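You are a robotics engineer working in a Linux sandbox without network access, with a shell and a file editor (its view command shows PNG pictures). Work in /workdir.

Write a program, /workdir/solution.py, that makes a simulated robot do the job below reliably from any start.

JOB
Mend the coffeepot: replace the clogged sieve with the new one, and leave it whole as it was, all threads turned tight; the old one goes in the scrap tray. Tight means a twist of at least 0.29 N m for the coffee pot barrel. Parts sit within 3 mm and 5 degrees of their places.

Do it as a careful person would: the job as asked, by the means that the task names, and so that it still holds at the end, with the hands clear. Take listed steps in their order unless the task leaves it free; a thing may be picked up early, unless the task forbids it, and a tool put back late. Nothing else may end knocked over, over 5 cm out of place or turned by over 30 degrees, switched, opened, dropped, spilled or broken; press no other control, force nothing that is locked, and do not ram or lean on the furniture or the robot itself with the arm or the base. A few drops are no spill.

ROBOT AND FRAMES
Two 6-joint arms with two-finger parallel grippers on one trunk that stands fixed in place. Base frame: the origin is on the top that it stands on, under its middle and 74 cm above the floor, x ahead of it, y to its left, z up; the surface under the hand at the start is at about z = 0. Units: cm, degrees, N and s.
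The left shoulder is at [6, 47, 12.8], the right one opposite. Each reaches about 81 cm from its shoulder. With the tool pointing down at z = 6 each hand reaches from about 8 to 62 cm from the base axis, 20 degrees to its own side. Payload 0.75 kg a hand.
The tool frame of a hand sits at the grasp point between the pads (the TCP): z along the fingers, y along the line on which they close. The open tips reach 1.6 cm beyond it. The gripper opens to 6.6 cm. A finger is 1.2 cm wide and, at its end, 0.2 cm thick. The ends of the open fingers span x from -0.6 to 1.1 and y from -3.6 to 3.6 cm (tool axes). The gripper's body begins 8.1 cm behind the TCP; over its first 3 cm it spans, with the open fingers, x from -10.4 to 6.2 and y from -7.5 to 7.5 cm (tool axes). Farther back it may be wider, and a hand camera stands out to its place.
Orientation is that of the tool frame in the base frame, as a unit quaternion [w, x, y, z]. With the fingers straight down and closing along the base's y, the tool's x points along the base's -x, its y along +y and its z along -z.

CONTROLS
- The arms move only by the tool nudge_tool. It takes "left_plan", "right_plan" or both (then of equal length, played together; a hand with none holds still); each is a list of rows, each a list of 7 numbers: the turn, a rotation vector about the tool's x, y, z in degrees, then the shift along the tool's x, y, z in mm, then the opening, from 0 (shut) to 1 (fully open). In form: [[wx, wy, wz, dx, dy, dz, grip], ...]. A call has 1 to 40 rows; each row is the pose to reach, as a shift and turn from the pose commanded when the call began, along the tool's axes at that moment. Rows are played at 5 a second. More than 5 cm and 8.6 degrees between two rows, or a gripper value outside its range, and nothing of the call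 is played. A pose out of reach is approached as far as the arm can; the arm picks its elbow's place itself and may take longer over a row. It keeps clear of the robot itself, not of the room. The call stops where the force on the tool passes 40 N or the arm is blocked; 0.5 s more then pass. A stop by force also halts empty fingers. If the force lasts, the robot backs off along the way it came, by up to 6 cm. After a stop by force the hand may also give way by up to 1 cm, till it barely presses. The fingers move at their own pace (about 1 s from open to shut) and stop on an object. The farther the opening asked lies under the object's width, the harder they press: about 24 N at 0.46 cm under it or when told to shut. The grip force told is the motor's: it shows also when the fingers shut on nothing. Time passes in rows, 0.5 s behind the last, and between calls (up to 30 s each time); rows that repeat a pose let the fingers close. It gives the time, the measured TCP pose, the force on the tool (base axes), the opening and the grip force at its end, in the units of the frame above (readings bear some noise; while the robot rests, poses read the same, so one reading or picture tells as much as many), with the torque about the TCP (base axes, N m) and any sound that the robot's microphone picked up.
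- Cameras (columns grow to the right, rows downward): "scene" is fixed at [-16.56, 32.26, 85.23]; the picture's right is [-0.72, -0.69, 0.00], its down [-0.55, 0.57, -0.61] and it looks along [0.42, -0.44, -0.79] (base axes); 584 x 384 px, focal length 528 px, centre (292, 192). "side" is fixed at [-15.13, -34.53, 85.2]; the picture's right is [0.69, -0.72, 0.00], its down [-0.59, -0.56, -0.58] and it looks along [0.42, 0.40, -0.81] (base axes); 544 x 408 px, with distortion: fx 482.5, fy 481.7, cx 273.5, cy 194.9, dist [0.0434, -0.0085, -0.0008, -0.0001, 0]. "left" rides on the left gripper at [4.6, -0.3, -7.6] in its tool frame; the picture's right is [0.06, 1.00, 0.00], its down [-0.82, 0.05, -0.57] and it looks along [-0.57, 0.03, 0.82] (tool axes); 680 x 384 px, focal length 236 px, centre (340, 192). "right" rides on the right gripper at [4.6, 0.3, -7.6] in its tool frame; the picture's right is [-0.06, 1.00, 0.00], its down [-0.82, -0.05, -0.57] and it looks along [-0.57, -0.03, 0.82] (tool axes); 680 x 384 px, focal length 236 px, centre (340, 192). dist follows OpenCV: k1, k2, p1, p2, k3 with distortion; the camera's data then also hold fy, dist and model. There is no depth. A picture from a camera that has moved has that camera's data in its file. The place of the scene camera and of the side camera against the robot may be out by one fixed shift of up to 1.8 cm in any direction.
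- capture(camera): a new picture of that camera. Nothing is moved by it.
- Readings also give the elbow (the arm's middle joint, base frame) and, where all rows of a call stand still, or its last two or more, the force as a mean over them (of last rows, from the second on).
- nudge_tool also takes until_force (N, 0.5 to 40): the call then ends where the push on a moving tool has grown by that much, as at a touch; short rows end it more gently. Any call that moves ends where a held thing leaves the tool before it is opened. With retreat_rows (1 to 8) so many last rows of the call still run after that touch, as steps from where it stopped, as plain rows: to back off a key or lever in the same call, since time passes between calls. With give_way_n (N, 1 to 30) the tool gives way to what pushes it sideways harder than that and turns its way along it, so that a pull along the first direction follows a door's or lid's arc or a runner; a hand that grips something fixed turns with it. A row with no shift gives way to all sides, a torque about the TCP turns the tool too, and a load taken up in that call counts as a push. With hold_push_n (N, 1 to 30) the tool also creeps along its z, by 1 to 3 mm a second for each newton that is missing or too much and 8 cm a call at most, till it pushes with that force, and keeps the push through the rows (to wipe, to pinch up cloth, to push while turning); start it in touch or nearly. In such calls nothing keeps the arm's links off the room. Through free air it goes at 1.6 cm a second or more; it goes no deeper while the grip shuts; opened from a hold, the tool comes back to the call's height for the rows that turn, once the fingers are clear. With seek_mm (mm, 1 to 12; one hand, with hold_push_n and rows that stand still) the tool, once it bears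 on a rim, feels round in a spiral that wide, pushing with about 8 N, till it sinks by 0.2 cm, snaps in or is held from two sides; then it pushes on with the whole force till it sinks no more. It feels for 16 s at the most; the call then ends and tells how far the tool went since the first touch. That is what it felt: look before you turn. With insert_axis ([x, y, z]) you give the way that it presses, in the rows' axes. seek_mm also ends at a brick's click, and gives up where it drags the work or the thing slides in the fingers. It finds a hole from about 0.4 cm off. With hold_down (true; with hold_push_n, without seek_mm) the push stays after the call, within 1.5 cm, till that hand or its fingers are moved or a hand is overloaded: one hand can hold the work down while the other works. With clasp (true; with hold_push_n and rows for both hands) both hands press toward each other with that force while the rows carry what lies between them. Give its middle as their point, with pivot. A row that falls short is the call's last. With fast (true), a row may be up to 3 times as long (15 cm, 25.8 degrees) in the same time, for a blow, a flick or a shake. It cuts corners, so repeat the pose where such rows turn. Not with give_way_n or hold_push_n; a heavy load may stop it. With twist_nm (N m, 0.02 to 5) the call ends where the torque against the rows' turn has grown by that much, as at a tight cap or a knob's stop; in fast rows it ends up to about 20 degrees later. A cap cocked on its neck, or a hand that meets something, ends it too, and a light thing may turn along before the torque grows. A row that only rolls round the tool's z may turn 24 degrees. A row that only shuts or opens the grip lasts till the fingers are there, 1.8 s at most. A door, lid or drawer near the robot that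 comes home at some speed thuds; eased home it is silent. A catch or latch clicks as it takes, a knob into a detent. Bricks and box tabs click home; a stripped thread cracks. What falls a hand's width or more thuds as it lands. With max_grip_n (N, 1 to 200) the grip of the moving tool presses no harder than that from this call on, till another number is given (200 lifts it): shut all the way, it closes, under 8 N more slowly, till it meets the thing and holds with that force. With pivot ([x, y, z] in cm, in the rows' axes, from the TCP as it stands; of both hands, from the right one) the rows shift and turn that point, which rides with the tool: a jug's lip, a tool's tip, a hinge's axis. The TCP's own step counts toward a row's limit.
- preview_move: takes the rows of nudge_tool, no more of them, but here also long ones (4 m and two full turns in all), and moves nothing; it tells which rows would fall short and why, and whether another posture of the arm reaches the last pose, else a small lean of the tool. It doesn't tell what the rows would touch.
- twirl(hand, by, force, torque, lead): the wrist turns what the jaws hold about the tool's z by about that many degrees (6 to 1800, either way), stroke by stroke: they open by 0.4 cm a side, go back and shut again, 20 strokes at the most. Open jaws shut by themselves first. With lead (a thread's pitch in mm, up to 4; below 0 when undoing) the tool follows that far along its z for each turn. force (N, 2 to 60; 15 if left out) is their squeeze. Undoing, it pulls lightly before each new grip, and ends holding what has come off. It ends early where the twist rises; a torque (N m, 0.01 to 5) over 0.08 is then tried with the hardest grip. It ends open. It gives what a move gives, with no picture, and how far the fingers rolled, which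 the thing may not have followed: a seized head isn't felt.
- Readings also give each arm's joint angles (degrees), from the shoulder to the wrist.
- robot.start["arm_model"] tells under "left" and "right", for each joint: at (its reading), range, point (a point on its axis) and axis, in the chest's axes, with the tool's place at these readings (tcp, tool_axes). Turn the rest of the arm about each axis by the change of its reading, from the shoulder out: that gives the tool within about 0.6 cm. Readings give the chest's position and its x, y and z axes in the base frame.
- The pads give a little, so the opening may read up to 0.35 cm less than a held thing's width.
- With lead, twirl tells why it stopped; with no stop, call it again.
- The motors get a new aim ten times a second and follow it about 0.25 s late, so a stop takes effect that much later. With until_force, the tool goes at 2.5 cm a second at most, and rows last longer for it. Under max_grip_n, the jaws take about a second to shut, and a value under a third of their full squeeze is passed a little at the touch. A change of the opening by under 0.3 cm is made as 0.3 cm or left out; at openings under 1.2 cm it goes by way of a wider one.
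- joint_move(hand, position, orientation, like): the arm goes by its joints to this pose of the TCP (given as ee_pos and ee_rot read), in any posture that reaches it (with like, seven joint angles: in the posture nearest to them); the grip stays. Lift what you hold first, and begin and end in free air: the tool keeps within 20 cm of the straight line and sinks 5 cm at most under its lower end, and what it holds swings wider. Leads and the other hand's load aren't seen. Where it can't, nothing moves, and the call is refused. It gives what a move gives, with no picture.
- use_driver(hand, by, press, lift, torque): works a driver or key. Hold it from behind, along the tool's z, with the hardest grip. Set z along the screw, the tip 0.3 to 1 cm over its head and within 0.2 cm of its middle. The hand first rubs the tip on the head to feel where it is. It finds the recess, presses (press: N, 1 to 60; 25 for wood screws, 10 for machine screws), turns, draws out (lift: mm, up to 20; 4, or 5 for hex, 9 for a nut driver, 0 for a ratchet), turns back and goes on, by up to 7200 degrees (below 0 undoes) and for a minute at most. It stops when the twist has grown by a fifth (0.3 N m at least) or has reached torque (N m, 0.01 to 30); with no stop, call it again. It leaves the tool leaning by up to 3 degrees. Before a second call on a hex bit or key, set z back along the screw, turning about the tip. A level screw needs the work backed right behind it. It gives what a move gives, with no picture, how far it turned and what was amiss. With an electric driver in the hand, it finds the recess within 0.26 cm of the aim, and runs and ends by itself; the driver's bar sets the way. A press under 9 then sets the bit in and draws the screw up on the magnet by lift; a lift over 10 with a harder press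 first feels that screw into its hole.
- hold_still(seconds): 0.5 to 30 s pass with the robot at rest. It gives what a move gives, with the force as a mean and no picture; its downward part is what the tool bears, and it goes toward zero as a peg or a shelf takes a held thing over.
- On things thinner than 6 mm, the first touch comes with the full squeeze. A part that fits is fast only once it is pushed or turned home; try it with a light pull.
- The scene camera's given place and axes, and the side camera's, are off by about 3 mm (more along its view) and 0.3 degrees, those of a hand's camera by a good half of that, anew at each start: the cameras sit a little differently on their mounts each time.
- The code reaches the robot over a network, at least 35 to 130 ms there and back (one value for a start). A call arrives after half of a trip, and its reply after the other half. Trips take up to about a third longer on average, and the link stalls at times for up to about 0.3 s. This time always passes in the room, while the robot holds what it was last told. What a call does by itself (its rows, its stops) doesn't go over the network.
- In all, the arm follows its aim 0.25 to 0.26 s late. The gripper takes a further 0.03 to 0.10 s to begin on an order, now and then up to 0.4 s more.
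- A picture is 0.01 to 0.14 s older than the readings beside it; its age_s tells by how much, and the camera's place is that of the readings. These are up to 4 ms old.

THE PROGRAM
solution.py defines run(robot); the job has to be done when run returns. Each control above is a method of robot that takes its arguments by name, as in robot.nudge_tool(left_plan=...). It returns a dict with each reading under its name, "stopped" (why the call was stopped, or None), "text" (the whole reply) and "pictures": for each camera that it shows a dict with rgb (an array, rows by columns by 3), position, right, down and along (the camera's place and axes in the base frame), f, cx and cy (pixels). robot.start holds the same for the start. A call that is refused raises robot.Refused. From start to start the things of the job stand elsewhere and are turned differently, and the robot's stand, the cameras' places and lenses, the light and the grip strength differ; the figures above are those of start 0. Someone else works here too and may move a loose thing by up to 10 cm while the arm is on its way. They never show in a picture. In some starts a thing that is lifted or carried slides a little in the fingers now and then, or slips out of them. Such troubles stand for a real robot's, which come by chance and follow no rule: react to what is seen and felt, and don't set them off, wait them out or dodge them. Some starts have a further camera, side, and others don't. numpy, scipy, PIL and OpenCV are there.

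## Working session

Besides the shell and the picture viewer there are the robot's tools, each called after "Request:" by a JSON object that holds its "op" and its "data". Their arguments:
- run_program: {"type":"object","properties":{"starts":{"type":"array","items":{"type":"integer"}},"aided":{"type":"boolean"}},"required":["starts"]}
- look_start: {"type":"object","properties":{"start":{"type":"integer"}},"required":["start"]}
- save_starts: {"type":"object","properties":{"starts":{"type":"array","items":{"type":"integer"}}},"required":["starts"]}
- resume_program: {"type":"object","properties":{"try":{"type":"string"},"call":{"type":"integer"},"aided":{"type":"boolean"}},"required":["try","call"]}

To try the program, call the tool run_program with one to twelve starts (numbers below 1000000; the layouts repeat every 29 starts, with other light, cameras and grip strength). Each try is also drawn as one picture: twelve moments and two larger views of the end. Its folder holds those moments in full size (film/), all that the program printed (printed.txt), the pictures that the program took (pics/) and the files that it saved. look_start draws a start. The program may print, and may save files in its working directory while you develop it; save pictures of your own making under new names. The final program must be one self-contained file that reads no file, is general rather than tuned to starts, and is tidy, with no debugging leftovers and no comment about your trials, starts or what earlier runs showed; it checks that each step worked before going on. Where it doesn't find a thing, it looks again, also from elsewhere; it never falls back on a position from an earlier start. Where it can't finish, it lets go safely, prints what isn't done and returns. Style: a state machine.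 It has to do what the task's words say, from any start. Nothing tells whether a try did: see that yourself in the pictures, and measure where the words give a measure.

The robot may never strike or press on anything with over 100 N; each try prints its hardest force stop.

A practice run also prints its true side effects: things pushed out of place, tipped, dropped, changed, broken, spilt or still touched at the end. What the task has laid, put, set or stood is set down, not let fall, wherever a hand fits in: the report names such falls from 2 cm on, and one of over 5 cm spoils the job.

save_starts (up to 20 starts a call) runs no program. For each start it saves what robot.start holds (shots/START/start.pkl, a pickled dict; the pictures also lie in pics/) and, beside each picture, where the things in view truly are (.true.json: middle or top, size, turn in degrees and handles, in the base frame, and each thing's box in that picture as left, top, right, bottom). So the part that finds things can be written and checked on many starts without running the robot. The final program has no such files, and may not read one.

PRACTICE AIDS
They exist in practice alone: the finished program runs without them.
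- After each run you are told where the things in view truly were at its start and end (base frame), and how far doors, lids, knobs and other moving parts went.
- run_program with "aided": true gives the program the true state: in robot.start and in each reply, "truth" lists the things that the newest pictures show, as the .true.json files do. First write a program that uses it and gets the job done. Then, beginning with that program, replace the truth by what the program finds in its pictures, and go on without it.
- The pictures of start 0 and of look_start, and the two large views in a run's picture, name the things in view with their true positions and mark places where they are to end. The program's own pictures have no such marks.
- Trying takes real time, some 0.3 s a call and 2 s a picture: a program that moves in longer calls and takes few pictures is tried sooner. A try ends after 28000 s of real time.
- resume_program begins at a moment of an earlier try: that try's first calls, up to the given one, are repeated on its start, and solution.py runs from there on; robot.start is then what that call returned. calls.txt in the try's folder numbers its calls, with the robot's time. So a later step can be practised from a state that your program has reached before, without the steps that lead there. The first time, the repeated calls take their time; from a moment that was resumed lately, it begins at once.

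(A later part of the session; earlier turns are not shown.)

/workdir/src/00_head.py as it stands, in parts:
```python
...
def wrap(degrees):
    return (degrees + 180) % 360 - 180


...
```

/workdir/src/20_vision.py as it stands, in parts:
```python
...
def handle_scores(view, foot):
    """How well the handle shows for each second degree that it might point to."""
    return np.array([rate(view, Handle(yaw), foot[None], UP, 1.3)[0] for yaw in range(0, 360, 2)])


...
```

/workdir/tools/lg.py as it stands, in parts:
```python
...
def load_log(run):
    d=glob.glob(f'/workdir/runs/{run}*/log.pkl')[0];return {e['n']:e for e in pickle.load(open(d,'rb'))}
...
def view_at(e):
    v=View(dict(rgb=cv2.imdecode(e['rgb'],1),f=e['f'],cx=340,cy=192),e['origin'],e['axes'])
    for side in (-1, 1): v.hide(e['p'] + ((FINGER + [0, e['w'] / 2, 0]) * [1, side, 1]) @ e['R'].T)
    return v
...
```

Request:
{"op": "run_program", "data": {"starts": [1,5,6,7,8,9,10,11], "aided": true}}

```text
start 1: the program ran to its end; ended at 743 s after 551 calls; force stops 0; side effects: none; picture: runs/032_start1/film.png
truly, at the start (base frame, cm): coffee pot jug middle [19.4, 1.5, 4.8], turned -129.0 degrees; new sieve middle [18.4, 19.2, 2.4], turned 50.0 degrees; coffee pot lid middle [19.6, 1.7, 16.5], turned -129.0 degrees; coffee pot barrel middle [19.6, 1.7, 11.7], turned -129.0 degrees; pasado scrap top [22.3, -19.3, 0.4], turned -96.0 degrees; scrap tray middle [22.3, -19.3, 0.9], turned -96.0 degrees; coffee pot leaflet middle [48.2, 5.1, 13.3], turned -87.0 degrees; coffee pot board middle [20.8, 25.5, 0.4], turned -91.0 degrees
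truly, at the end (base frame, cm): coffee pot jug middle [19.4, 1.2, 4.8], turned -132.0 degrees; new sieve middle [19.5, 1.4, 9.8], turned -27.0 degrees; coffee pot lid middle [19.6, 1.4, 16.5], turned 151.0 degrees; coffee pot barrel middle [19.5, 1.5, 11.7], turned 130.0 degrees; clogged sieve middle [22.2, -19.4, 2.0], turned -132.0 degrees; pasado scrap top [22.3, -19.3, 0.4], turned -96.0 degrees; coffee pot board middle [20.8, 25.5, 0.4], turned -91.0 degrees; scrap tray middle [22.3, -19.3, 0.9], turned -96.0 degrees; coffee pot leaflet middle [48.3, 5.1, 13.3], turned -87.0 degrees; blue school t-shirt middle [45.0, 47.4, 3.2], its own corners (two of the hem, then the upper outer ends) [[37.1, 47.0, 0.1], [44.3, 47.8, 0.1], [49.9, 37.6, 0.1], [39.5, 55.1, 0.1]], the middle of its top edge [53.4, 45.2, 0.5], 20% lying open; pan support board middle [21.2, -38.5, -13.2], turned -90.0 degrees
truly, parts that move: dial turns from 0 (shut) to 355 (open) degrees: 0 at the start, 0 to 0 on the way, 0 at the end

start 5: the program ran to its end; ended at 703 s after 521 calls; force stops 0; side effects: none; picture: runs/032_start5/film.png
truly, at the start (base frame, cm): coffee pot jug middle [24.9, -0.2, 4.8], turned -153.0 degrees; new sieve middle [37.4, 22.2, 2.3], turned 31.0 degrees; coffee pot lid middle [25.1, -0.1, 16.5], turned -153.0 degrees; coffee pot barrel middle [25.1, -0.1, 11.7], turned -153.0 degrees; pasado scrap top [28.0, -21.9, 0.4], turned -92.0 degrees; scrap tray middle [28.0, -21.9, 0.9], turned -92.0 degrees; coffee pot board middle [28.5, 22.7, 0.4], turned -97.0 degrees; coffee pot leaflet middle [54.7, -9.3, 13.3], turned -79.0 degrees
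truly, at the end (base frame, cm): coffee pot jug middle [24.7, -0.7, 4.8], turned -161.0 degrees; new sieve middle [24.9, -0.6, 9.8], turned -40.0 degrees; coffee pot lid middle [25.0, -0.6, 16.5], turned -158.0 degrees; coffee pot barrel middle [24.9, -0.6, 11.7], turned 91.0 degrees; clogged sieve middle [28.3, -21.6, 2.0], turned -146.0 degrees; pasado scrap top [28.0, -21.9, 0.4], turned -92.0 degrees; scrap tray middle [28.0, -21.9, 0.9], turned -92.0 degrees; coffee pot board middle [28.5, 22.7, 0.4], turned -97.0 degrees; coffee pot leaflet middle [54.7, -9.3, 13.3], turned -79.0 degrees; blue school t-shirt middle [50.0, 42.4, 3.2], its own corners (two of the hem, then the upper outer ends) [[42.1, 41.9, 0.1], [49.3, 42.8, 0.1], [54.9, 32.6, 0.1], [44.5, 50.1, 0.1]], the middle of its top edge [58.4, 40.2, 0.5], 20% lying open

start 6: the program ran to its end; ended at 767 s after 546 calls; force stops 0; side effects: none; picture: runs/032_start6/film.png
truly, at the start (base frame, cm): coffee pot jug middle [30.7, -4.7, 4.8], turned -72.0 degrees; new sieve middle [35.2, 20.0, 2.4], turned -84.0 degrees; coffee pot lid middle [30.7, -4.4, 16.5], turned -72.0 degrees; coffee pot barrel middle [30.7, -4.4, 11.7], turned -72.0 degrees; pasado scrap top [27.2, -23.1, 0.4], turned -86.0 degrees; scrap tray middle [27.2, -23.1, 0.9], turned -86.0 degrees; coffee pot board middle [29.8, 23.5, 0.4], turned -94.0 degrees; coffee pot leaflet middle [55.4, 7.5, 13.3], turned -104.0 degrees
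truly, at the end (base frame, cm): coffee pot jug middle [30.8, -5.1, 4.8], turned -76.0 degrees; new sieve middle [30.8, -4.8, 9.8], turned -103.0 degrees; coffee pot lid middle [30.7, -4.8, 16.5], turned -73.0 degrees; coffee pot barrel middle [30.7, -4.8, 11.7], turned -167.0 degrees; clogged sieve middle [27.4, -23.3, 2.0], turned -114.0 degrees; pasado scrap top [27.2, -23.0, 0.4], turned -86.0 degrees; scrap tray middle [27.2, -23.0, 0.9], turned -86.0 degrees; coffee pot board middle [29.8, 23.5, 0.4], turned -94.0 degrees; blue school t-shirt middle [50.0, 42.4, 3.2], its own corners (two of the hem, then the upper outer ends) [[42.1, 42.0, 0.1], [49.3, 42.8, 0.1], [54.9, 32.6, 0.1], [44.5, 50.1, 0.1]], the middle of its top edge [58.4, 40.2, 0.5], 20% lying open; coffee pot leaflet middle [55.4, 7.5, 13.3], turned -104.0 degrees

start 7: the program ran to its end; ended at 753 s after 550 calls; force stops 0; side effects: none; picture: runs/032_start7/film.png
truly, at the start (base frame, cm): coffee pot jug middle [32.0, 1.8, 4.8], turned -124.0 degrees; new sieve middle [20.1, 27.4, 2.4], turned -56.0 degrees; coffee pot lid middle [32.2, 2.0, 16.5], turned -124.0 degrees; coffee pot barrel middle [32.2, 2.0, 11.7], turned -124.0 degrees; pasado scrap top [30.1, -21.9, 0.4], turned -100.0 degrees; coffee pot board middle [25.4, 24.2, 0.4], turned -108.0 degrees; scrap tray middle [30.1, -21.9, 0.9], turned -100.0 degrees; coffee pot leaflet middle [55.1, -1.7, 13.3], turned -97.0 degrees; blue school t-shirt middle [50.0, 42.4, 3.2], its own corners (two of the hem, then the upper outer ends) [[42.1, 41.9, 0.1], [49.3, 42.8, 0.1], [54.9, 32.6, 0.1], [44.5, 50.1, 0.1]], the middle of its top edge [58.4, 40.2, 0.5], 20% lying open
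truly, at the end (base frame, cm): coffee pot jug middle [32.2, 1.3, 4.8], turned -123.0 degrees; new sieve middle [32.3, 1.5, 9.8], turned -80.0 degrees; coffee pot lid middle [32.4, 1.6, 16.5], turned -128.0 degrees; coffee pot barrel middle [32.3, 1.6, 11.7], turned 91.0 degrees; clogged sieve middle [30.1, -22.3, 2.0], turned -145.0 degrees; pasado scrap top [30.1, -21.8, 0.4], turned -100.0 degrees; coffee pot board middle [25.5, 24.1, 0.4], turned -108.0 degrees; scrap tray middle [30.1, -21.8, 0.9], turned -100.0 degrees; blue school t-shirt middle [50.0, 42.4, 3.2], its own corners (two of the hem, then the upper outer ends) [[42.1, 41.9, 0.1], [49.3, 42.8, 0.1], [54.9, 32.6, 0.1], [44.5, 50.1, 0.1]], the middle of its top edge [58.4, 40.2, 0.5], 20% lying open

start 8: the program ran to its end; ended at 769 s after 548 calls; force stops 0; side effects: none; picture: runs/032_start8/film.png
truly, at the start (base frame, cm): coffee pot jug middle [35.0, -4.8, 4.8], turned -110.0 degrees; new sieve middle [25.5, 20.2, 2.4], turned -113.0 degrees; coffee pot lid middle [35.1, -4.5, 16.5], turned -110.0 degrees; coffee pot barrel middle [35.1, -4.5, 11.7], turned -110.0 degrees; pasado scrap top [22.8, -25.0, 0.4], turned -86.0 degrees; scrap tray middle [22.8, -25.0, 0.9], turned -86.0 degrees; coffee pot board middle [29.2, 23.2, 0.4], turned -79.0 degrees; coffee pot leaflet middle [54.3, -2.9, 13.3], turned -89.0 degrees
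truly, at the end (base frame, cm): coffee pot jug middle [35.1, -5.2, 4.8], turned -113.0 degrees; new sieve middle [35.2, -5.0, 9.8], turned -166.0 degrees; coffee pot lid middle [35.2, -4.9, 16.5], turned -110.0 degrees; coffee pot barrel middle [35.2, -4.9, 11.7], turned 140.0 degrees; clogged sieve middle [22.8, -25.2, 2.0], turned -130.0 degrees; pasado scrap top [22.8, -24.9, 0.4], turned -86.0 degrees; scrap tray middle [22.8, -24.9, 0.9], turned -86.0 degrees; coffee pot board middle [29.2, 23.2, 0.4], turned -79.0 degrees; blue school t-shirt middle [50.0, 42.4, 3.2], its own corners (two of the hem, then the upper outer ends) [[42.1, 41.9, 0.1], [49.3, 42.8, 0.1], [54.9, 32.6, 0.1], [44.5, 50.1, 0.1]], the middle of its top edge [58.4, 40.2, 0.5], 20% lying open; coffee pot leaflet middle [54.3, -2.9, 13.3], turned -89.0 degrees
truly, parts that move: dial turns from 0 (shut) to 355 (open) degrees: 0 at the start, 0 to 0 on the way, 0 at the end

start 9: the program ran to its end; ended at 869 s after 597 calls; force stops 0; side effects: none; picture: runs/032_start9/film.png
truly, at the start (base frame, cm): coffee pot jug middle [28.4, 5.1, 4.8], turned -114.0 degrees; new sieve middle [19.4, 27.9, 2.4], turned 39.0 degrees; coffee pot lid middle [28.5, 5.4, 16.5], turned -114.0 degrees; coffee pot barrel middle [28.5, 5.4, 11.7], turned -114.0 degrees; pasado scrap top [19.5, -16.1, 0.4], turned -57.0 degrees; coffee pot leaflet middle [49.2, 11.2, 13.3], turned -85.0 degrees; coffee pot board middle [25.3, 31.3, 0.4], turned -68.0 degrees; scrap tray middle [19.5, -16.1, 0.9], turned -57.0 degrees; blue school t-shirt middle [45.0, 47.4, 3.2], its own corners (two of the hem, then the upper outer ends) [[37.1, 46.9, 0.1], [44.3, 47.8, 0.1], [50.0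, 37.6, 0.1], [39.5, 55.1, 0.1]], the middle of its top edge [53.4, 45.2, 0.5], 20% lying open
truly, at the end (base frame, cm): coffee pot jug middle [28.8, 4.3, 4.8], turned -118.0 degrees; new sieve middle [28.9, 4.5, 9.8], turned 21.0 degrees; coffee pot lid middle [29.0, 4.5, 16.5], turned -114.0 degrees; coffee pot barrel middle [28.9, 4.6, 11.7], turned 136.0 degrees; clogged sieve middle [19.2, -16.4, 2.0], turned -117.0 degrees; pasado scrap top [19.5, -16.1, 0.4], turned -57.0 degrees; coffee pot board middle [25.3, 31.3, 0.4], turned -68.0 degrees; scrap tray middle [19.5, -16.1, 0.9], turned -57.0 degrees; coffee pot leaflet middle [49.2, 11.2, 13.3], turned -85.0 degrees; blue school t-shirt middle [45.0, 47.4, 3.2], its own corners (two of the hem, then the upper outer ends) [[37.1, 46.9, 0.1], [44.3, 47.8, 0.1], [50.0, 37.6, 0.1], [39.5, 55.1, 0.1]], the middle of its top edge [53.4, 45.2, 0.5], 20% lying open
truly, parts that move: dial turns from 0 (shut) to 355 (open) degrees: 0 at the start, 0 to 0 on the way, 0 at the end

start 10: the program ran to its end; ended at 362 s after 257 calls; force stops 1, the hardest at 40 N; side effects: pasado scrap was pushed out of place; picture: runs/032_start10/film.png
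truly, at the start (base frame, cm): coffee pot jug middle [32.9, 1.3, 4.8], turned -131.0 degrees; new sieve middle [20.3, 26.7, 2.4], turned -4.0 degrees; coffee pot lid middle [33.1, 1.5, 16.5], turned -131.0 degrees; coffee pot barrel middle [33.1, 1.5, 11.7], turned -131.0 degrees; pasado scrap top [25.1, -22.1, 0.4], turned -116.0 degrees; scrap tray middle [25.1, -22.1, 0.9], turned -116.0 degrees; coffee pot board middle [25.6, 26.4, 0.4], turned -111.0 degrees; coffee pot leaflet middle [55.8, 4.2, 13.3], turned -85.0 degrees
truly, at the end (base frame, cm): coffee pot jug middle [18.1, -12.0, 4.8], turned -91.0 degrees; new sieve middle [20.3, 26.6, 2.4], turned -4.0 degrees; coffee tamper middle [13.3, 16.2, 4.0], turned 7.0 degrees; coffee pot lid middle [27.8, 20.3, 3.1], turned 32.0 degrees; coffee pot barrel middle [18.1, -11.7, 11.7], turned -91.0 degrees; clogged sieve middle [18.1, -11.7, 9.9], turned -91.0 degrees; pasado scrap top [24.9, -29.6, 0.4], turned -86.0 degrees; scrap tray middle [24.9, -29.6, 0.9], turned -86.0 degrees; coffee pot board middle [25.6, 26.4, 0.4], turned -111.0 degrees; blue school t-shirt middle [50.0, 42.4, 3.2], its own corners (two of the hem, then the upper outer ends) [[42.1, 41.9, 0.1], [49.3, 42.8, 0.1], [54.9, 32.6, 0.1], [44.5, 50.1, 0.1]], the middle of its top edge [58.4, 40.2, 0.5], 20% lying open; coffee pot leaflet middle [55.8, 4.2, 13.3], turned -85.0 degrees
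truly, parts that move: dial turns from 0 (shut) to 355 (open) degrees: 0 at the start, 0 to 0 on the way, 0 at the end

start 11: the program ran to its end; ended at 706 s after 523 calls; force stops 0; side effects: none; picture: runs/032_start11/film.png
truly, at the start (base frame, cm): coffee pot jug middle [30.7, -0.6, 4.8], turned -118.0 degrees; new sieve middle [27.9, 23.4, 2.4], turned -87.0 degrees; coffee pot lid middle [30.8, -0.4, 16.5], turned -118.0 degrees; coffee pot barrel middle [30.8, -0.4, 11.7], turned -118.0 degrees; pasado scrap top [24.8, -20.9, 0.4], turned -89.0 degrees; scrap tray middle [24.8, -20.9, 0.9], turned -89.0 degrees; coffee pot board middle [26.6, 22.1, 0.4], turned -121.0 degrees; coffee pot leaflet middle [54.4, -3.8, 13.3], turned -98.0 degrees
truly, at the end (base frame, cm): coffee pot jug middle [30.7, -1.1, 4.8], turned -125.0 degrees; new sieve middle [30.7, -0.9, 9.8], turned -148.0 degrees; coffee pot lid middle [30.8, -0.9, 16.5], turned -121.0 degrees; coffee pot barrel middle [30.8, -0.8, 11.7], turned 148.0 degrees; clogged sieve middle [25.1, -21.4, 2.0], turned -137.0 degrees; pasado scrap top [24.8, -20.9, 0.4], turned -89.0 degrees; scrap tray middle [24.8, -20.9, 0.9], turned -89.0 degrees; coffee pot board middle [26.6, 22.1, 0.4], turned -121.0 degrees; blue school t-shirt middle [50.0, 42.4, 3.2], its own corners (two of the hem, then the upper outer ends) [[42.1, 41.9, 0.1], [49.3, 42.8, 0.1], [54.9, 32.6, 0.1], [44.5, 50.1, 0.1]], the middle of its top edge [58.4, 40.2, 0.5], 20% lying open; coffee pot leaflet middle [54.4, -3.8, 13.3], turned -98.0 degrees
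```

```bash
cd /workdir; ./sm 032; W=190 ./o 032_start10 '' 'new tam lid old' | awk '/STATE BARREL_OFF/{f=1} f' | head -90
```

```text
032_start1 last=RETURN_POT  Tz=0.52 grip 32.1  726 ['LID_ON@476: the lid is no longer where it was']
032_start10 last=BARREL_OFF NOTDONE Tz=  ['FETCH_POT@54: the pot is no longer where it was', 'FETCH_POT@64: the pot is no longer where it was', 'BARREL_OFF@189: the handle is not where it was', 'BARREL_OFF@224: the pot does not show from nearby', 'BARREL_OFF@255: the right arm was stopped: stopped in row 38 (right hand): the force o']
032_start11 last=RETURN_POT  Tz=0.59 grip 32.3  732 []
032_start5 last=RETURN_POT  Tz=0.56 grip 28.8  738 []
032_start6 last=RETURN_POT  Tz=0.58 grip 31.6  727 ['TAMPER_IN@418: the tamper is no longer where it was']
032_start7 last=RETURN_POT  Tz=0.55 grip 31.6  734 ['LID_ON@469: the lid is no longer where it was']
032_start8 last=RETURN_POT  Tz=0.59 grip 32.2  770 []
032_start9 last=RETURN_POT  Tz=0.55 grip 31.4  746 ['SCRAP_SIEVE@263: the fingers do not pass the clogged sieve']
#### STATE BARREL_OFF call 159
== take_off ['barrel'] call 159 engaged 720
== free_spot ['barrel'] call 159 engaged 720
160 l go<pass_over 211s [13.37 15.66 29.65] z [-0.2 -1.3] q7 -0 F [-1.1  7.4 -6. ] Tz 0.01 w 3.85 0.1   
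161 l go<pass_over 213s [26.03 24.75 30.08] z [-0.4 -0. ] q7 -0 F [-5.4  4.4 -6.8] Tz 0.0 w 3.85 0.1   
163 PIC l jug[23.0,2.3,4.8] y14 t0 bar[22.7,2.2,11.7] y14 t0
   -> [29.6 29.4  0.8]
== unscrew [] call 163 engaged 720
== hold_handle [] call 163 engaged 720
164 l go<pass_over 216s [20.09 26.9  26.34] z [ 0.7 -0.7] q7 1 F [ 5.3 -6.5  4. ] Tz -0.01 w 3.85 0.1   
165 r go<pass_over 218s [ 15.05 -11.47  22.02] z [13.3 24.1] q7 22 F [1.1 0.6 4.8] Tz -0.03 w 6.6 0.0   
167 PIC r jug[23.0,2.3,4.8] y14 t0 bar[22.7,2.2,11.7] y14 t0
    fit OPEN_POT [22.99  0.83 -0.43] ax [1.  5.4] top [23.23  2.22 14.31] sc 0.48 d [ 0.63  0.16 -0.49] 3.0
handle 0.09949172735214233 -92.0
== search_pot ['right'] call 169 engaged 720
170 r go<pass_over 222s [ 14.97 -11.56  30.32] z [13.6 24.4] q7 19 F [-1.7 -7.4 -6.9] Tz -0.02 w 6.6 0.0   
171 r go<pass_over 224s [21.45 -2.14 30.31] z [ 4.6 14.1] q7 -1 F [ -5.2 -12.6  -9.9] Tz -0.04 w 6.6 0.0   
173 PIC r jug[23.0,2.3,4.8] y14 t0 bar[22.7,2.2,11.7] y14 t0
    fit OPEN_POT [22.71  1.33  0.38] ax [0.5 0.5] top [22.84  1.45 15.18] sc 0.43 d [-0.4  -0.78  0.38] 14
174 r go<pass_over 228s [22.2  -0.83 24.94] z [ 4.8 13.8] q7 -2 F [0.8 2.7 6. ] Tz -0.03 w 6.6 0.0   
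176 PIC r jug[23.0,2.3,4.8] y14 t0 bar[22.7,2.2,11.7] y14 t0
    fit OPEN_POT [23.01  1.94 -0.03] ax [-0.3 -0.9] top [22.94  1.72 14.77] sc 0.44 d [ 0.1   0.27 -0.03] 2.5
    dq [-0.01  0.63 -0.46 -1.77  1.33  1.56] -> [22.99  1.85 -0.03] [-0.2 -0.7]
177 r go<pass_over 232s [23.44  0.28 24.87] z [-3.6  9.7] q7 -44 F [ -6.5 -14.9  -9. ] Tz -0.07 w 6.6 0.1   
179 PIC r jug[23.0,2.3,4.8] y14 t0 bar[22.7,2.2,11.7] y14 t0
    fit OPEN_POT [22.88  1.24  0.23] ax [0.3 1.3] top [22.97  1.56 15.02] sc 0.45 d [ 0.04 -0.1   0.22] 3.0
    dq [ 0.    0.61 -0.36 -1.68  1.11  1.25] -> [22.88  1.38  0.2 ] [0.3 1.1]
180 r go<pass_over 236s [20.89 -4.56 23.89] z [11.9 35.1] q7 -3 F [4.6 9.9 3.5] Tz 0.02 w 6.6 0.0   
182 PIC r jug[23.0,2.3,4.8] y14 t0 bar[22.7,2.2,11.7] y14 t0
    fit OPEN_POT [23.06  2.01 -0.62] ax [0.1 0.7] top [23.09  2.19 14.18] sc 0.42 d [ 0.13  0.53 -0.62] 3.0
    dq [-0.    0.61 -0.37 -1.67  0.94  1.28] -> [23.1   2.14 -0.55] [0.1 0.5]
183 r go<pass_over 238s [20.94 -4.6  24.75] z [12.3 35.1] q7 -2 F [ 0.4 -0.2 -5.9] Tz -0.01 w 6.6 0.1   
184 r go<pass_over 241s [21.63  1.49 24.57] z [7.8 5.6] q7 36 F [ -5.7 -15.7  -8.3] Tz 0.03 w 6.6 0.0   
186 PIC r jug[23.0,2.3,4.8] y14 t0 bar[22.7,2.2,11.7] y14 t0
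    fit OPEN_POT [22.97  1.84 -0.35] ax [ 0.1 -0.1] top [22.99  1.83 14.45] sc 0.42 d [-0.12 -0.44 -0.35] 3.0
    dq [-0.01  0.56 -0.36 -1.73  0.99  1.39] -> [23.    1.79 -0.31] [ 0.1 -0. ]
187 r go<pass_over 244s [23.03  1.86 22.61] z [-0.2  0.4] q7 -1 F [ -7.6 -20.1 -10.2] Tz -0.03 w 6.6 0.0   
189 PIC r jug[23.0,2.3,4.8] y14 t0 bar[22.7,2.2,11.7] y14 t0
    fit OPEN_POT [22.88  1.97 -0.04] ax [ 0.1 -0.9] top [22.9   1.73 14.75] sc 0.45 d [-0.12 -0.04 -0.05] 3.0
    dq [-0.01  0.53 -0.33 -1.79  1.1   1.53] -> [22.89  1.87 -0.03] [ 0.1 -0.8]
!!!! BARREL_OFF call 189 Trouble('the handle is not where it was')
!!!! truth jug[23.0,2.3,4.8] y14 t0 bar[22.7,2.2,11.7] y14 t0
!!!! truth jug[23.0,2.3,4.8] y14 t0 bar[22.7,2.2,11.7] y14 t0
While trying to unscrew the barrel: the handle is not where it was.
#### STATE BARREL_OFF call 191
== take_off ['barrel'] call 191 engaged 720
== free_spot ['barrel'] call 191 engaged 720
192 r go<pass_over 250s [ 20.04 -27.34  26.45] z [0.2 0.9] q7 -3 F [4.9 7.  4.9] Tz 0.0 w 6.6 0.1   
193 l go<pass_over 251s [19.98 26.95 29.75] z [ 0.6 -0.3] q7 0 F [-5.   5.3 -6.6] Tz 0.01 w 3.85 0.1   
194 l go<pass_over 252s [25.96 24.66 29.97] z [-0.1 -0.1] q7 0 F [-5.8  4.6 -7.7] Tz 0.0 w 3.85 0.1   
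196 PIC l jug[23.0,2.3,4.8] y14 t0 bar[22.7,2.2,11.7] y14 t0
   -> [29.6 29.4  0.8]
== unscrew [] call 196 engaged 720
== hold_handle [] call 196 engaged 720
197 l go<pass_over 255s [20.08 27.3  26.24] z [ 0.3 -0.4] q7 -0 F [ 5.8 -5.7  5.5] Tz -0.03 w 3.85 0.0   
198 r go<pass_over 261s [35.87 -3.95 12.62] z [-37.6   9. ] q7 -125 F [6.9 4.2 1.7] Tz 0.18 w 6.6 0.0   
199 r go<pass_over 263s [37.21 -5.49  9.3 ] z [-34.    2.9] q7 -134 F [6.7 5.7 2.2] Tz 0.11 w 6.6 0.1   
201 PIC r jug[23.0,2.3,4.8] y14 t0 bar[22.7,2.2,11.7] y14 t0
    fit OPEN_POT NONE near [22.91  1.67  0.  ] 3.0
== search_pot ['right'] call 201 engaged 720
202 r go<pass_over 265s [37.29 -4.97 13.77] z [-30.8   7. ] q7 -132 F [-4.1 -2.  -5.4] Tz -0.13 w 6.6 0.1   
203 r roll<pass_over 268s [37.29 -4.85 14.85] z [-30.2   8. ] q7 0 F [8.8 7.2 1.3] Tz 0.12 w 6.6 0.0   
204 r go<pass_over 271s [36.1  -5.05 17.84] z [-32.4   9. ] q7 14 F [-0.3  0.  -3.2] Tz 0.2 w 6.6 0.0   
205 r go<pass_over 273s [23.8  -7.19 31.54] z [ 3.  19.6] q7 -10 F [ 6.  11.   7.2] Tz 0.03 w 6.6 0.1   
207 PIC r jug[23.0,2.3,4.8] y14 t0 bar[22.7,2.2,11.7] y14 t0
    fit OPEN_POT [22.93  1.29  0.71] ax [ 0.  -0.5] top [22.93  1.15 15.51] sc 0.46 d [ 0.02 -0.52  0.71] 14
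208 r go<pass_over 277s [21.68 -1.35 24.42] z [ 6.3 13.7] q7 -1 F [ -4.  -12.1  -6.2] Tz 0.04 w 6.6 0.1   
210 PIC r jug[23.0,2.3,4.8] y14 t0 bar[22.7,2.2,11.7] y14 t0
    fit OPEN_POT [22.88  1.64  0.13] ax [0.3 0. ] top [22.97  1.64 14.93] sc 0.41 d [0.04 0.49 0.13] 2.5
    dq [-0.01  0.52 -0.29 -1.81  1.07  1.49] -> [22.9   1.63  0.11] [0.3 0. ]
211 r go<pass_over 284s [35.92 -3.92 13.15] z [-37.3   9.6] q7 -126 F [-6.8 -4.7 -0.8] Tz -0.09 w 6.6 0.1   
212 r go<pass_over 285s [37.44 -5.69  9.6 ] z [-33.9   3.3] q7 -134 F [1.5 1.2 1.9] Tz 0.08 w 6.6 0.0   
214 PIC r jug[23.0,2.3,4.8] y14 t0 bar[22.7,2.2,11.7] y14 t0
    fit OPEN_POT NONE near [22.98  1.63  0.  ] 3.0
== search_pot ['right'] call 214 engaged 720
215 r go<pass_over 288s [37.61 -5.2  13.41] z [-30.9   7.1] q7 -133 F [-2.2 -1.4 -5. ] Tz -0.11 w 6.6 0.0   
216 r roll<pass_over 290s [37.68 -5.24 15.21] z [-29.7   8.4] q7 0 F [4.6 4.4 2.9] Tz 0.13 w 6.6 0.0   
217 r go<pass_over 292s [36.28 -7.41 25.66] z [-22.8  12.4] q7 5 F [-1.5 -0.8 -5.8] Tz -0.15 w 6.6 0.0   
218 r go<pass_over 296s [19.4  -5.09 21.53] z [-17.8  -7.1] q7 0 F [ 0.3 -0.5 -5.6] Tz 0.05 w 6.6 0.0   
220 PIC r jug[23.0,2.3,4.8] y14 t0 bar[22.7,2.2,11.7] y14 t0
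    fit OPEN_POT [22.82  1.35  0.18] ax [0.3 0.7] top [22.9   1.52 14.98] sc 0.45 d [-0.08 -0.12  0.18] 14
221 r go<pass_over 300s [19.45 -4.82 25.13] z [-17.3  -6. ] q7 3 F [ -6.8 -16.1  -9.3] Tz -0.09 w 6.6 0.0   
222 r go<pass_over 302s [21.95 -0.77 24.79] z [ 4.8 13.4] q7 -1 F [ 5.2 14.8  6.7] Tz 0.03 w 6.6 0.0   
224 PIC r jug[23.0,2.3,4.8] y14 t0 bar[22.7,2.2,11.7] y14 t0
    fit OPEN_POT [22.87  1.65  0.09] ax [0.4 0. ] top [22.97  1.66 14.89] sc 0.43 d [0.07 0.14 0.09] 2.5
    dq [-0.02  0.51 -0.26 -1.84  1.03  1.47] -> [22.9   1.65  0.08] [0.3 0. ]
!!!! BARREL_OFF call 224 Trouble('the pot does not show from nearby')
!!!! truth jug[23.0,2.3,4.8] y14 t0 bar[22.7,2.2,11.7] y14 t0
!!!! truth jug[23.0,2.3,4.8] y14 t0 bar[22.7,2.2,11.7] y14 t0
While trying to unscrew the barrel: the pot does not show from nearby.
```

```bash
cd /workdir && W=190 ./o 032_start10 '' 'new tam old' | awk '/STATE FETCH_POT/{f=1} f' | head -64
```

```text
#### STATE FETCH_POT call 48
== fetch_pot [] call 48 engaged 720
== carry_pot [array([22.5,  2. ,  0. ]), np.float64(-120.0)] call 48 engaged 720
49 l go<pass_over 73s [37.95  6.41 22.41] z [-25.4 -26.7] q7 -90 F [-13.    9.9  -6.1] Tz 0.2 w 6.6 0.0   
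51 PIC l jug[32.9,1.3,4.8] y-131 t0 lid[33.1,1.5,16.5] y-131 t0 bar[33.1,1.5,11.7] y-131 t0
    fit WHOLE_POT [33.16  1.29 -0.35] ax [-0.9 -0.9] top [32.9   1.04 15.85] sc 0.40 d [-0.08 -0.15 -0.35] 3.0
52 l go<settle 77s [35.8   4.26 16.8 ] z [-28.  -29.2] q7 -98 F [ 4.2 -1.2  4. ] Tz -0.18 w 6.6 0.1   
54 PIC l jug[32.9,1.3,4.8] y-131 t0 lid[33.1,1.5,16.5] y-131 t0 bar[33.1,1.5,11.7] y-131 t0
    fit WHOLE_POT NONE near [32.9   1.04  0.  ] 1.0
!!!! FETCH_POT call 54 Trouble('the pot is no longer where it was')
!!!! truth jug[32.9,1.3,4.8] y-131 t0 lid[33.1,1.5,16.5] y-131 t0 bar[33.1,1.5,11.7] y-131 t0
!!!! truth jug[32.9,1.3,4.8] y-131 t0 lid[33.1,1.5,16.5] y-131 t0 bar[33.1,1.5,11.7] y-131 t0
While trying to bring the pot within reach of both hands: the pot is no longer where it was.
57 l ease<recover 79s [35.7   4.23 16.82] z [-28.2 -29.1] q7 -98 F [-10.5   8.6  -2.6] Tz 0.16 w 6.6 0.0   
58 l go<recover 81s [38.09  6.64 20.7 ] z [-28.1 -29.4] q7 -95 F [-12.4   8.3  -3.3] Tz 0.16 w 6.6 0.0   
#### STATE FETCH_POT call 58
== fetch_pot [] call 58 engaged 720
== carry_pot [array([22.5,  2. ,  0. ]), np.float64(-120.0)] call 58 engaged 720
59 l go<pass_over 82s [37.86  6.19 22.68] z [-25.5 -27.1] q7 -90 F [-13.5  11.5  -5.7] Tz 0.12 w 6.6 0.1   
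61 PIC l jug[32.9,1.3,4.8] y-131 t0 lid[33.1,1.5,16.5] y-131 t0 bar[33.1,1.5,11.7] y-131 t0
    fit WHOLE_POT [33.21  1.23 -0.33] ax [-1.1 -0.7] top [32.91  1.03 15.87] sc 0.37 d [ 0.01 -0.02 -0.33] 3.0
62 l go<settle 86s [35.8   4.17 16.97] z [-28.  -28.9] q7 -97 F [ 2.  -0.5  4. ] Tz -0.1 w 6.6 0.0   
64 PIC l jug[32.9,1.3,4.8] y-131 t0 lid[33.1,1.5,16.5] y-131 t0 bar[33.1,1.5,11.7] y-131 t0
    fit WHOLE_POT NONE near [32.91  1.03  0.  ] 1.0
!!!! FETCH_POT call 64 Trouble('the pot is no longer where it was')
!!!! truth jug[32.9,1.3,4.8] y-131 t0 lid[33.1,1.5,16.5] y-131 t0 bar[33.1,1.5,11.7] y-131 t0
!!!! truth jug[32.9,1.3,4.8] y-131 t0 lid[33.1,1.5,16.5] y-131 t0 bar[33.1,1.5,11.7] y-131 t0
While trying to bring the pot within reach of both hands: the pot is no longer where it was.
67 l ease<recover 88s [35.75  4.15 16.78] z [-28.1 -28.9] q7 -97 F [-5.1  4.3 -0.7] Tz 0.05 w 6.6 0.1   
68 l go<recover 90s [38.05  6.65 20.37] z [-28.2 -29. ] q7 -95 F [-13.5   9.2  -4.2] Tz 0.14 w 6.6 0.2   
#### STATE FETCH_POT call 68
== fetch_pot [] call 68 engaged 720
== carry_pot [array([22.5,  2. ,  0. ]), np.float64(-120.0)] call 68 engaged 720
69 l go<pass_over 91s [37.81  6.06 21.99] z [-25.7 -26.9] q7 -90 F [-8.5  6.9 -4. ] Tz 0.1 w 6.6 0.1   
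71 PIC l jug[32.9,1.3,4.8] y-131 t0 lid[33.1,1.5,16.5] y-131 t0 bar[33.1,1.5,11.7] y-131 t0
    fit WHOLE_POT [33.12  1.28 -0.36] ax [-0.9 -0.9] top [32.87  1.03 15.84] sc 0.41 d [-0.04  0.   -0.36] 3.0
72 l go<settle 94s [36.01  4.29 17.4 ] z [-27.7 -29.1] q7 -97 F [0.9 0.5 3.2] Tz -0.14 w 6.6 0.1   
73 l trim<settle 95s [35.71  4.03 16.88] z [-27.9 -29.4] q7 -97 F [ 1.8 -1.9  4.4] Tz -0.17 w 6.6 0.1   
75 PIC l jug[32.9,1.3,4.8] y-131 t0 lid[33.1,1.5,16.5] y-131 t0 bar[33.1,1.5,11.7] y-131 t0
    fit WHOLE_POT [33.37  1.42  0.21] ax [-0.5  0.4] top [33.24  1.52 16.41] sc 0.24 d [0.37 0.5  0.21] 1.0
76 l go<settle 98s [34.78  3.16 15.81] z [-27.9 -29.3] q7 -98 F [-0.4 -0.2  2.4] Tz -0.18 w 6.6 0.0   
77 l go<carry_pot 100s [33.15  1.33 13.27] z [-27.8 -29.4] q7 -99 F [1.1 0.1 4.3] Tz -0.19 w 6.6 0.0   
78 l grip<carry_pot 101s [33.08  1.28 13.17] z [-27.9 -29.4] q7 -99 F [-2.2  3.2  4.4] Tz 0.0 w 5.89 33.2   
79 l go<carry_pot 103s [33.17  1.19 14.25] z [-27.9 -28.8] q7 -97 F [-3.5  2.9 -8.1] Tz 0.19 w 5.89 33.1   
80 l go<carry_pot 111s [22.6   1.99 14.68] z [39.2  9.7] q7 109 F [ 1.3 12.2  0.3] Tz -0.24 w 5.88 32.8   
81 l go<carry_pot 113s [22.75  2.02 14.37] z [40.1  9.1] q7 110 F [-3.  -2.4 17.7] Tz 0.3 w 5.83 31.7   
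82 l grip<carry_pot 115s [22.76  2.02 14.38] z [40.1  9.2] q7 110 F [0.7 2.8 0. ] Tz -0.12 w 6.6 0.1   
83 l go<carry_pot 118s [16.31  0.73 20.33] z [39.4  8.8] q7 106 F [ 1.5 14.1 -3.7] Tz -0.14 w 6.6 0.2   
== search_part ['new sieve', array([27., 22.,  0.])] call 83 engaged 720
84 l go<pass_over 119s [16.14  0.7  24.27] z [39.2  8.8] q7 101 F [ 1.4 13.9 -5.7] Tz -0.17 w 6.6 0.0   
85 l roll<pass_over 121s [16.19  0.68 24.42] z [39.3  8.7] q7 0 F [ 1.  11.5 -3.5] Tz -0.06 w 6.6 0.0   
86 l go<pass_over 124s [27.18 22.14 24.28] z [-0.1 -0.6] q7 -1 F [ 6.4 -6.7  2.8] Tz 0.04 w 6.6 0.1   
88 PIC l jug[23.0,2.3,4.8] y14 t0 lid[22.7,2.2,16.5] y14 t0 bar[22.7,2.2,11.7] y14 t0
    fit SIEVE [20.38 26.41  0.88] ax [0.4 1.1] top [20.38 26.42  1.18] sc 0.55 d [-6.62  4.42  0.38] 14
89 l go<pass_over 128s [20.72 26.46 14.89] z [ 0.2 -0.2] q7 0 F [ 5.3 -7.   1.3] Tz 0.02 w 6.6 0.1   
91 PIC l jug[23.0,2.3,4.8] y14 t0 lid[22.7,2.2,16.5] y14 t0 bar[22.7,2.2,11.7] y14 t0
    fit SIEVE [20.26 26.5   0.72] ax [ 1.4 -0.3] top [20.27 26.5   1.02] sc 0.81 d [-0.11  0.08 -0.16] 2
#### STATE LID_OFF call 91
== take_off ['lid'] call 91 engaged 720
== free_spot ['lid'] call 91 engaged 720
92 l go<pass_over 131s [20.54 26.42 29.7 ] z [-0.1  0.2] q7 0 F [-3.   5.7 -6.1] Tz -0.02 w 6.6 0.0   
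93 l go<pass_over 132s [25.87 24.73 29.99] z [-0.4  0.2] q7 1 F [-6.   5.8 -7. ] Tz -0.03 w 6.6 0.1   
95 PIC l jug[23.0,2.3,4.8] y14 t0 lid[22.7,2.2,16.5] y14 t0 bar[22.7,2.2,11.7] y14 t0
   -> [27.6 20.2  0.8]
```

```bash
cd /workdir && cat > tools/t4.py <<'E'
from lg import *
for run in ['030_start0']+['031_start%d'%i for i in (2,3,4)]+['032_start%d'%i for i in (1,5,6,7,8,9,10,11)]:
    L=load_log(run);out=[];tot=0;yaw=None
    for n,e in L.items():
        if n>50: break
        f=[f for f in e['fits'] if f[0]=='WHOLE_POT' and f[6]>0 and f[3]['reach']<5]
        if not f: continue
        T={t['name']:t for t in e['truth']};yaw=T['coffee pot jug']['yaw']
        s=handle_scores(view_at(e),f[0][4]);d=np.abs(wrap(np.arange(0,360,2)-yaw))
        out.append('%s%d %.2f/%.2f'%(e['side'][0],n,s[d<10].max(),s[d>20].max()))
    print(run,yaw,' '.join(out))
E
time ./py tools/t4.py; ./py tools/lg.py raw 032_start10 $(./o 032_start10 | grep PIC | head -6 | cut -d' ' -f1)
```

```text
030_start0 -59.0 r9 0.51/0.02 r12 0.00/0.08 r15 0.00/0.04 r19 0.61/0.10 r22 0.39/0.05 l39 0.00/0.19 l42 0.62/0.11 l45 0.00/0.00 l48 0.78/0.35
031_start2 -100.0 r9 0.00/0.11 r12 0.07/0.06 r15 0.00/0.00 r19 0.29/0.12 r22 0.31/0.01 l36 0.09/0.21 l39 0.45/0.13 l42 0.97/0.01 l45 0.00/0.25 l48 0.76/0.14
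031_start3 -85.0 r9 0.20/0.16 r12 0.08/0.10 r15 0.00/0.05 r18 0.59/0.07 r21 0.61/0.06 l38 0.00/0.46 l41 0.63/0.08 l44 0.00/0.10 l48 0.00/0.25
031_start4 -93.0 r9 0.00/0.11 r12 0.07/0.07 r15 0.00/0.03 r18 0.39/0.07 r21 0.26/0.11 l38 0.00/0.18 l41 0.69/0.33 l44 0.00/0.30 l47 0.00/0.41 l50 0.46/0.25
032_start1 -131.0 r9 0.02/0.08 r12 0.31/0.19 r15 0.00/0.08 r18 0.04/0.07 r21 0.19/0.08 l35 0.62/0.42 l38 0.51/0.13 l41 0.57/0.00 l45 0.70/0.12 l48 0.71/0.07
032_start5 -153.0 r9 0.21/0.03 r12 0.63/0.16 r15 0.00/0.50 r18 0.01/0.05 r21 0.75/0.48 l38 0.64/0.25 l41 0.42/0.37 l44 0.45/0.04 l48 0.51/0.28
032_start6 -72.0 r9 0.43/0.44 r12 0.20/0.04 r15 0.00/0.26 r18 0.68/0.09 r21 0.78/0.40 l38 0.00/0.17 l41 0.41/0.02 l44 0.00/0.18 l48 0.00/0.95
032_start7 -124.0 r9 0.00/0.13 r12 0.47/0.20 r15 0.00/0.02 r18 0.21/0.18 r21 0.00/0.08 l38 0.60/0.12 l41 0.53/0.16 l44 0.73/0.06 l47 0.50/0.13 l50 0.64/0.20
032_start8 -110.0 r9 0.00/0.07 r12 0.14/0.10 r15 0.00/0.04 r18 0.50/0.35 r21 0.46/0.05 l41 0.82/0.14 l44 0.68/0.23 l47 0.57/0.07 l50 0.00/0.26
032_start9 -114.0 r9 0.00/0.18 r12 0.15/0.05 r15 0.00/0.05 r18 0.11/0.17 r21 0.00/0.08 l38 0.59/0.08 l41 0.55/0.30 l44 0.66/0.02 l47 0.00/0.24 l50 0.68/0.27
032_start10 -131.0 r9 0.02/0.08 r12 0.31/0.19 r15 0.00/0.08 r18 0.04/0.07 r21 0.19/0.08 l35 0.62/0.42 l38 0.51/0.13 l41 0.57/0.00 l45 0.70/0.12 l48 0.71/0.07
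032_start11 -118.0 r9 0.02/0.08 r12 0.33/0.11 r15 0.00/0.01 r18 0.27/0.04 r21 0.39/0.09 l35 0.55/0.11 l38 0.60/0.22 l41 0.73/0.15 l44 0.00/0.17 l47 0.64/0.09 l50 0.69/0.21
real	0m32.209s
user	0m30.594s
sys	0m1.563s
```

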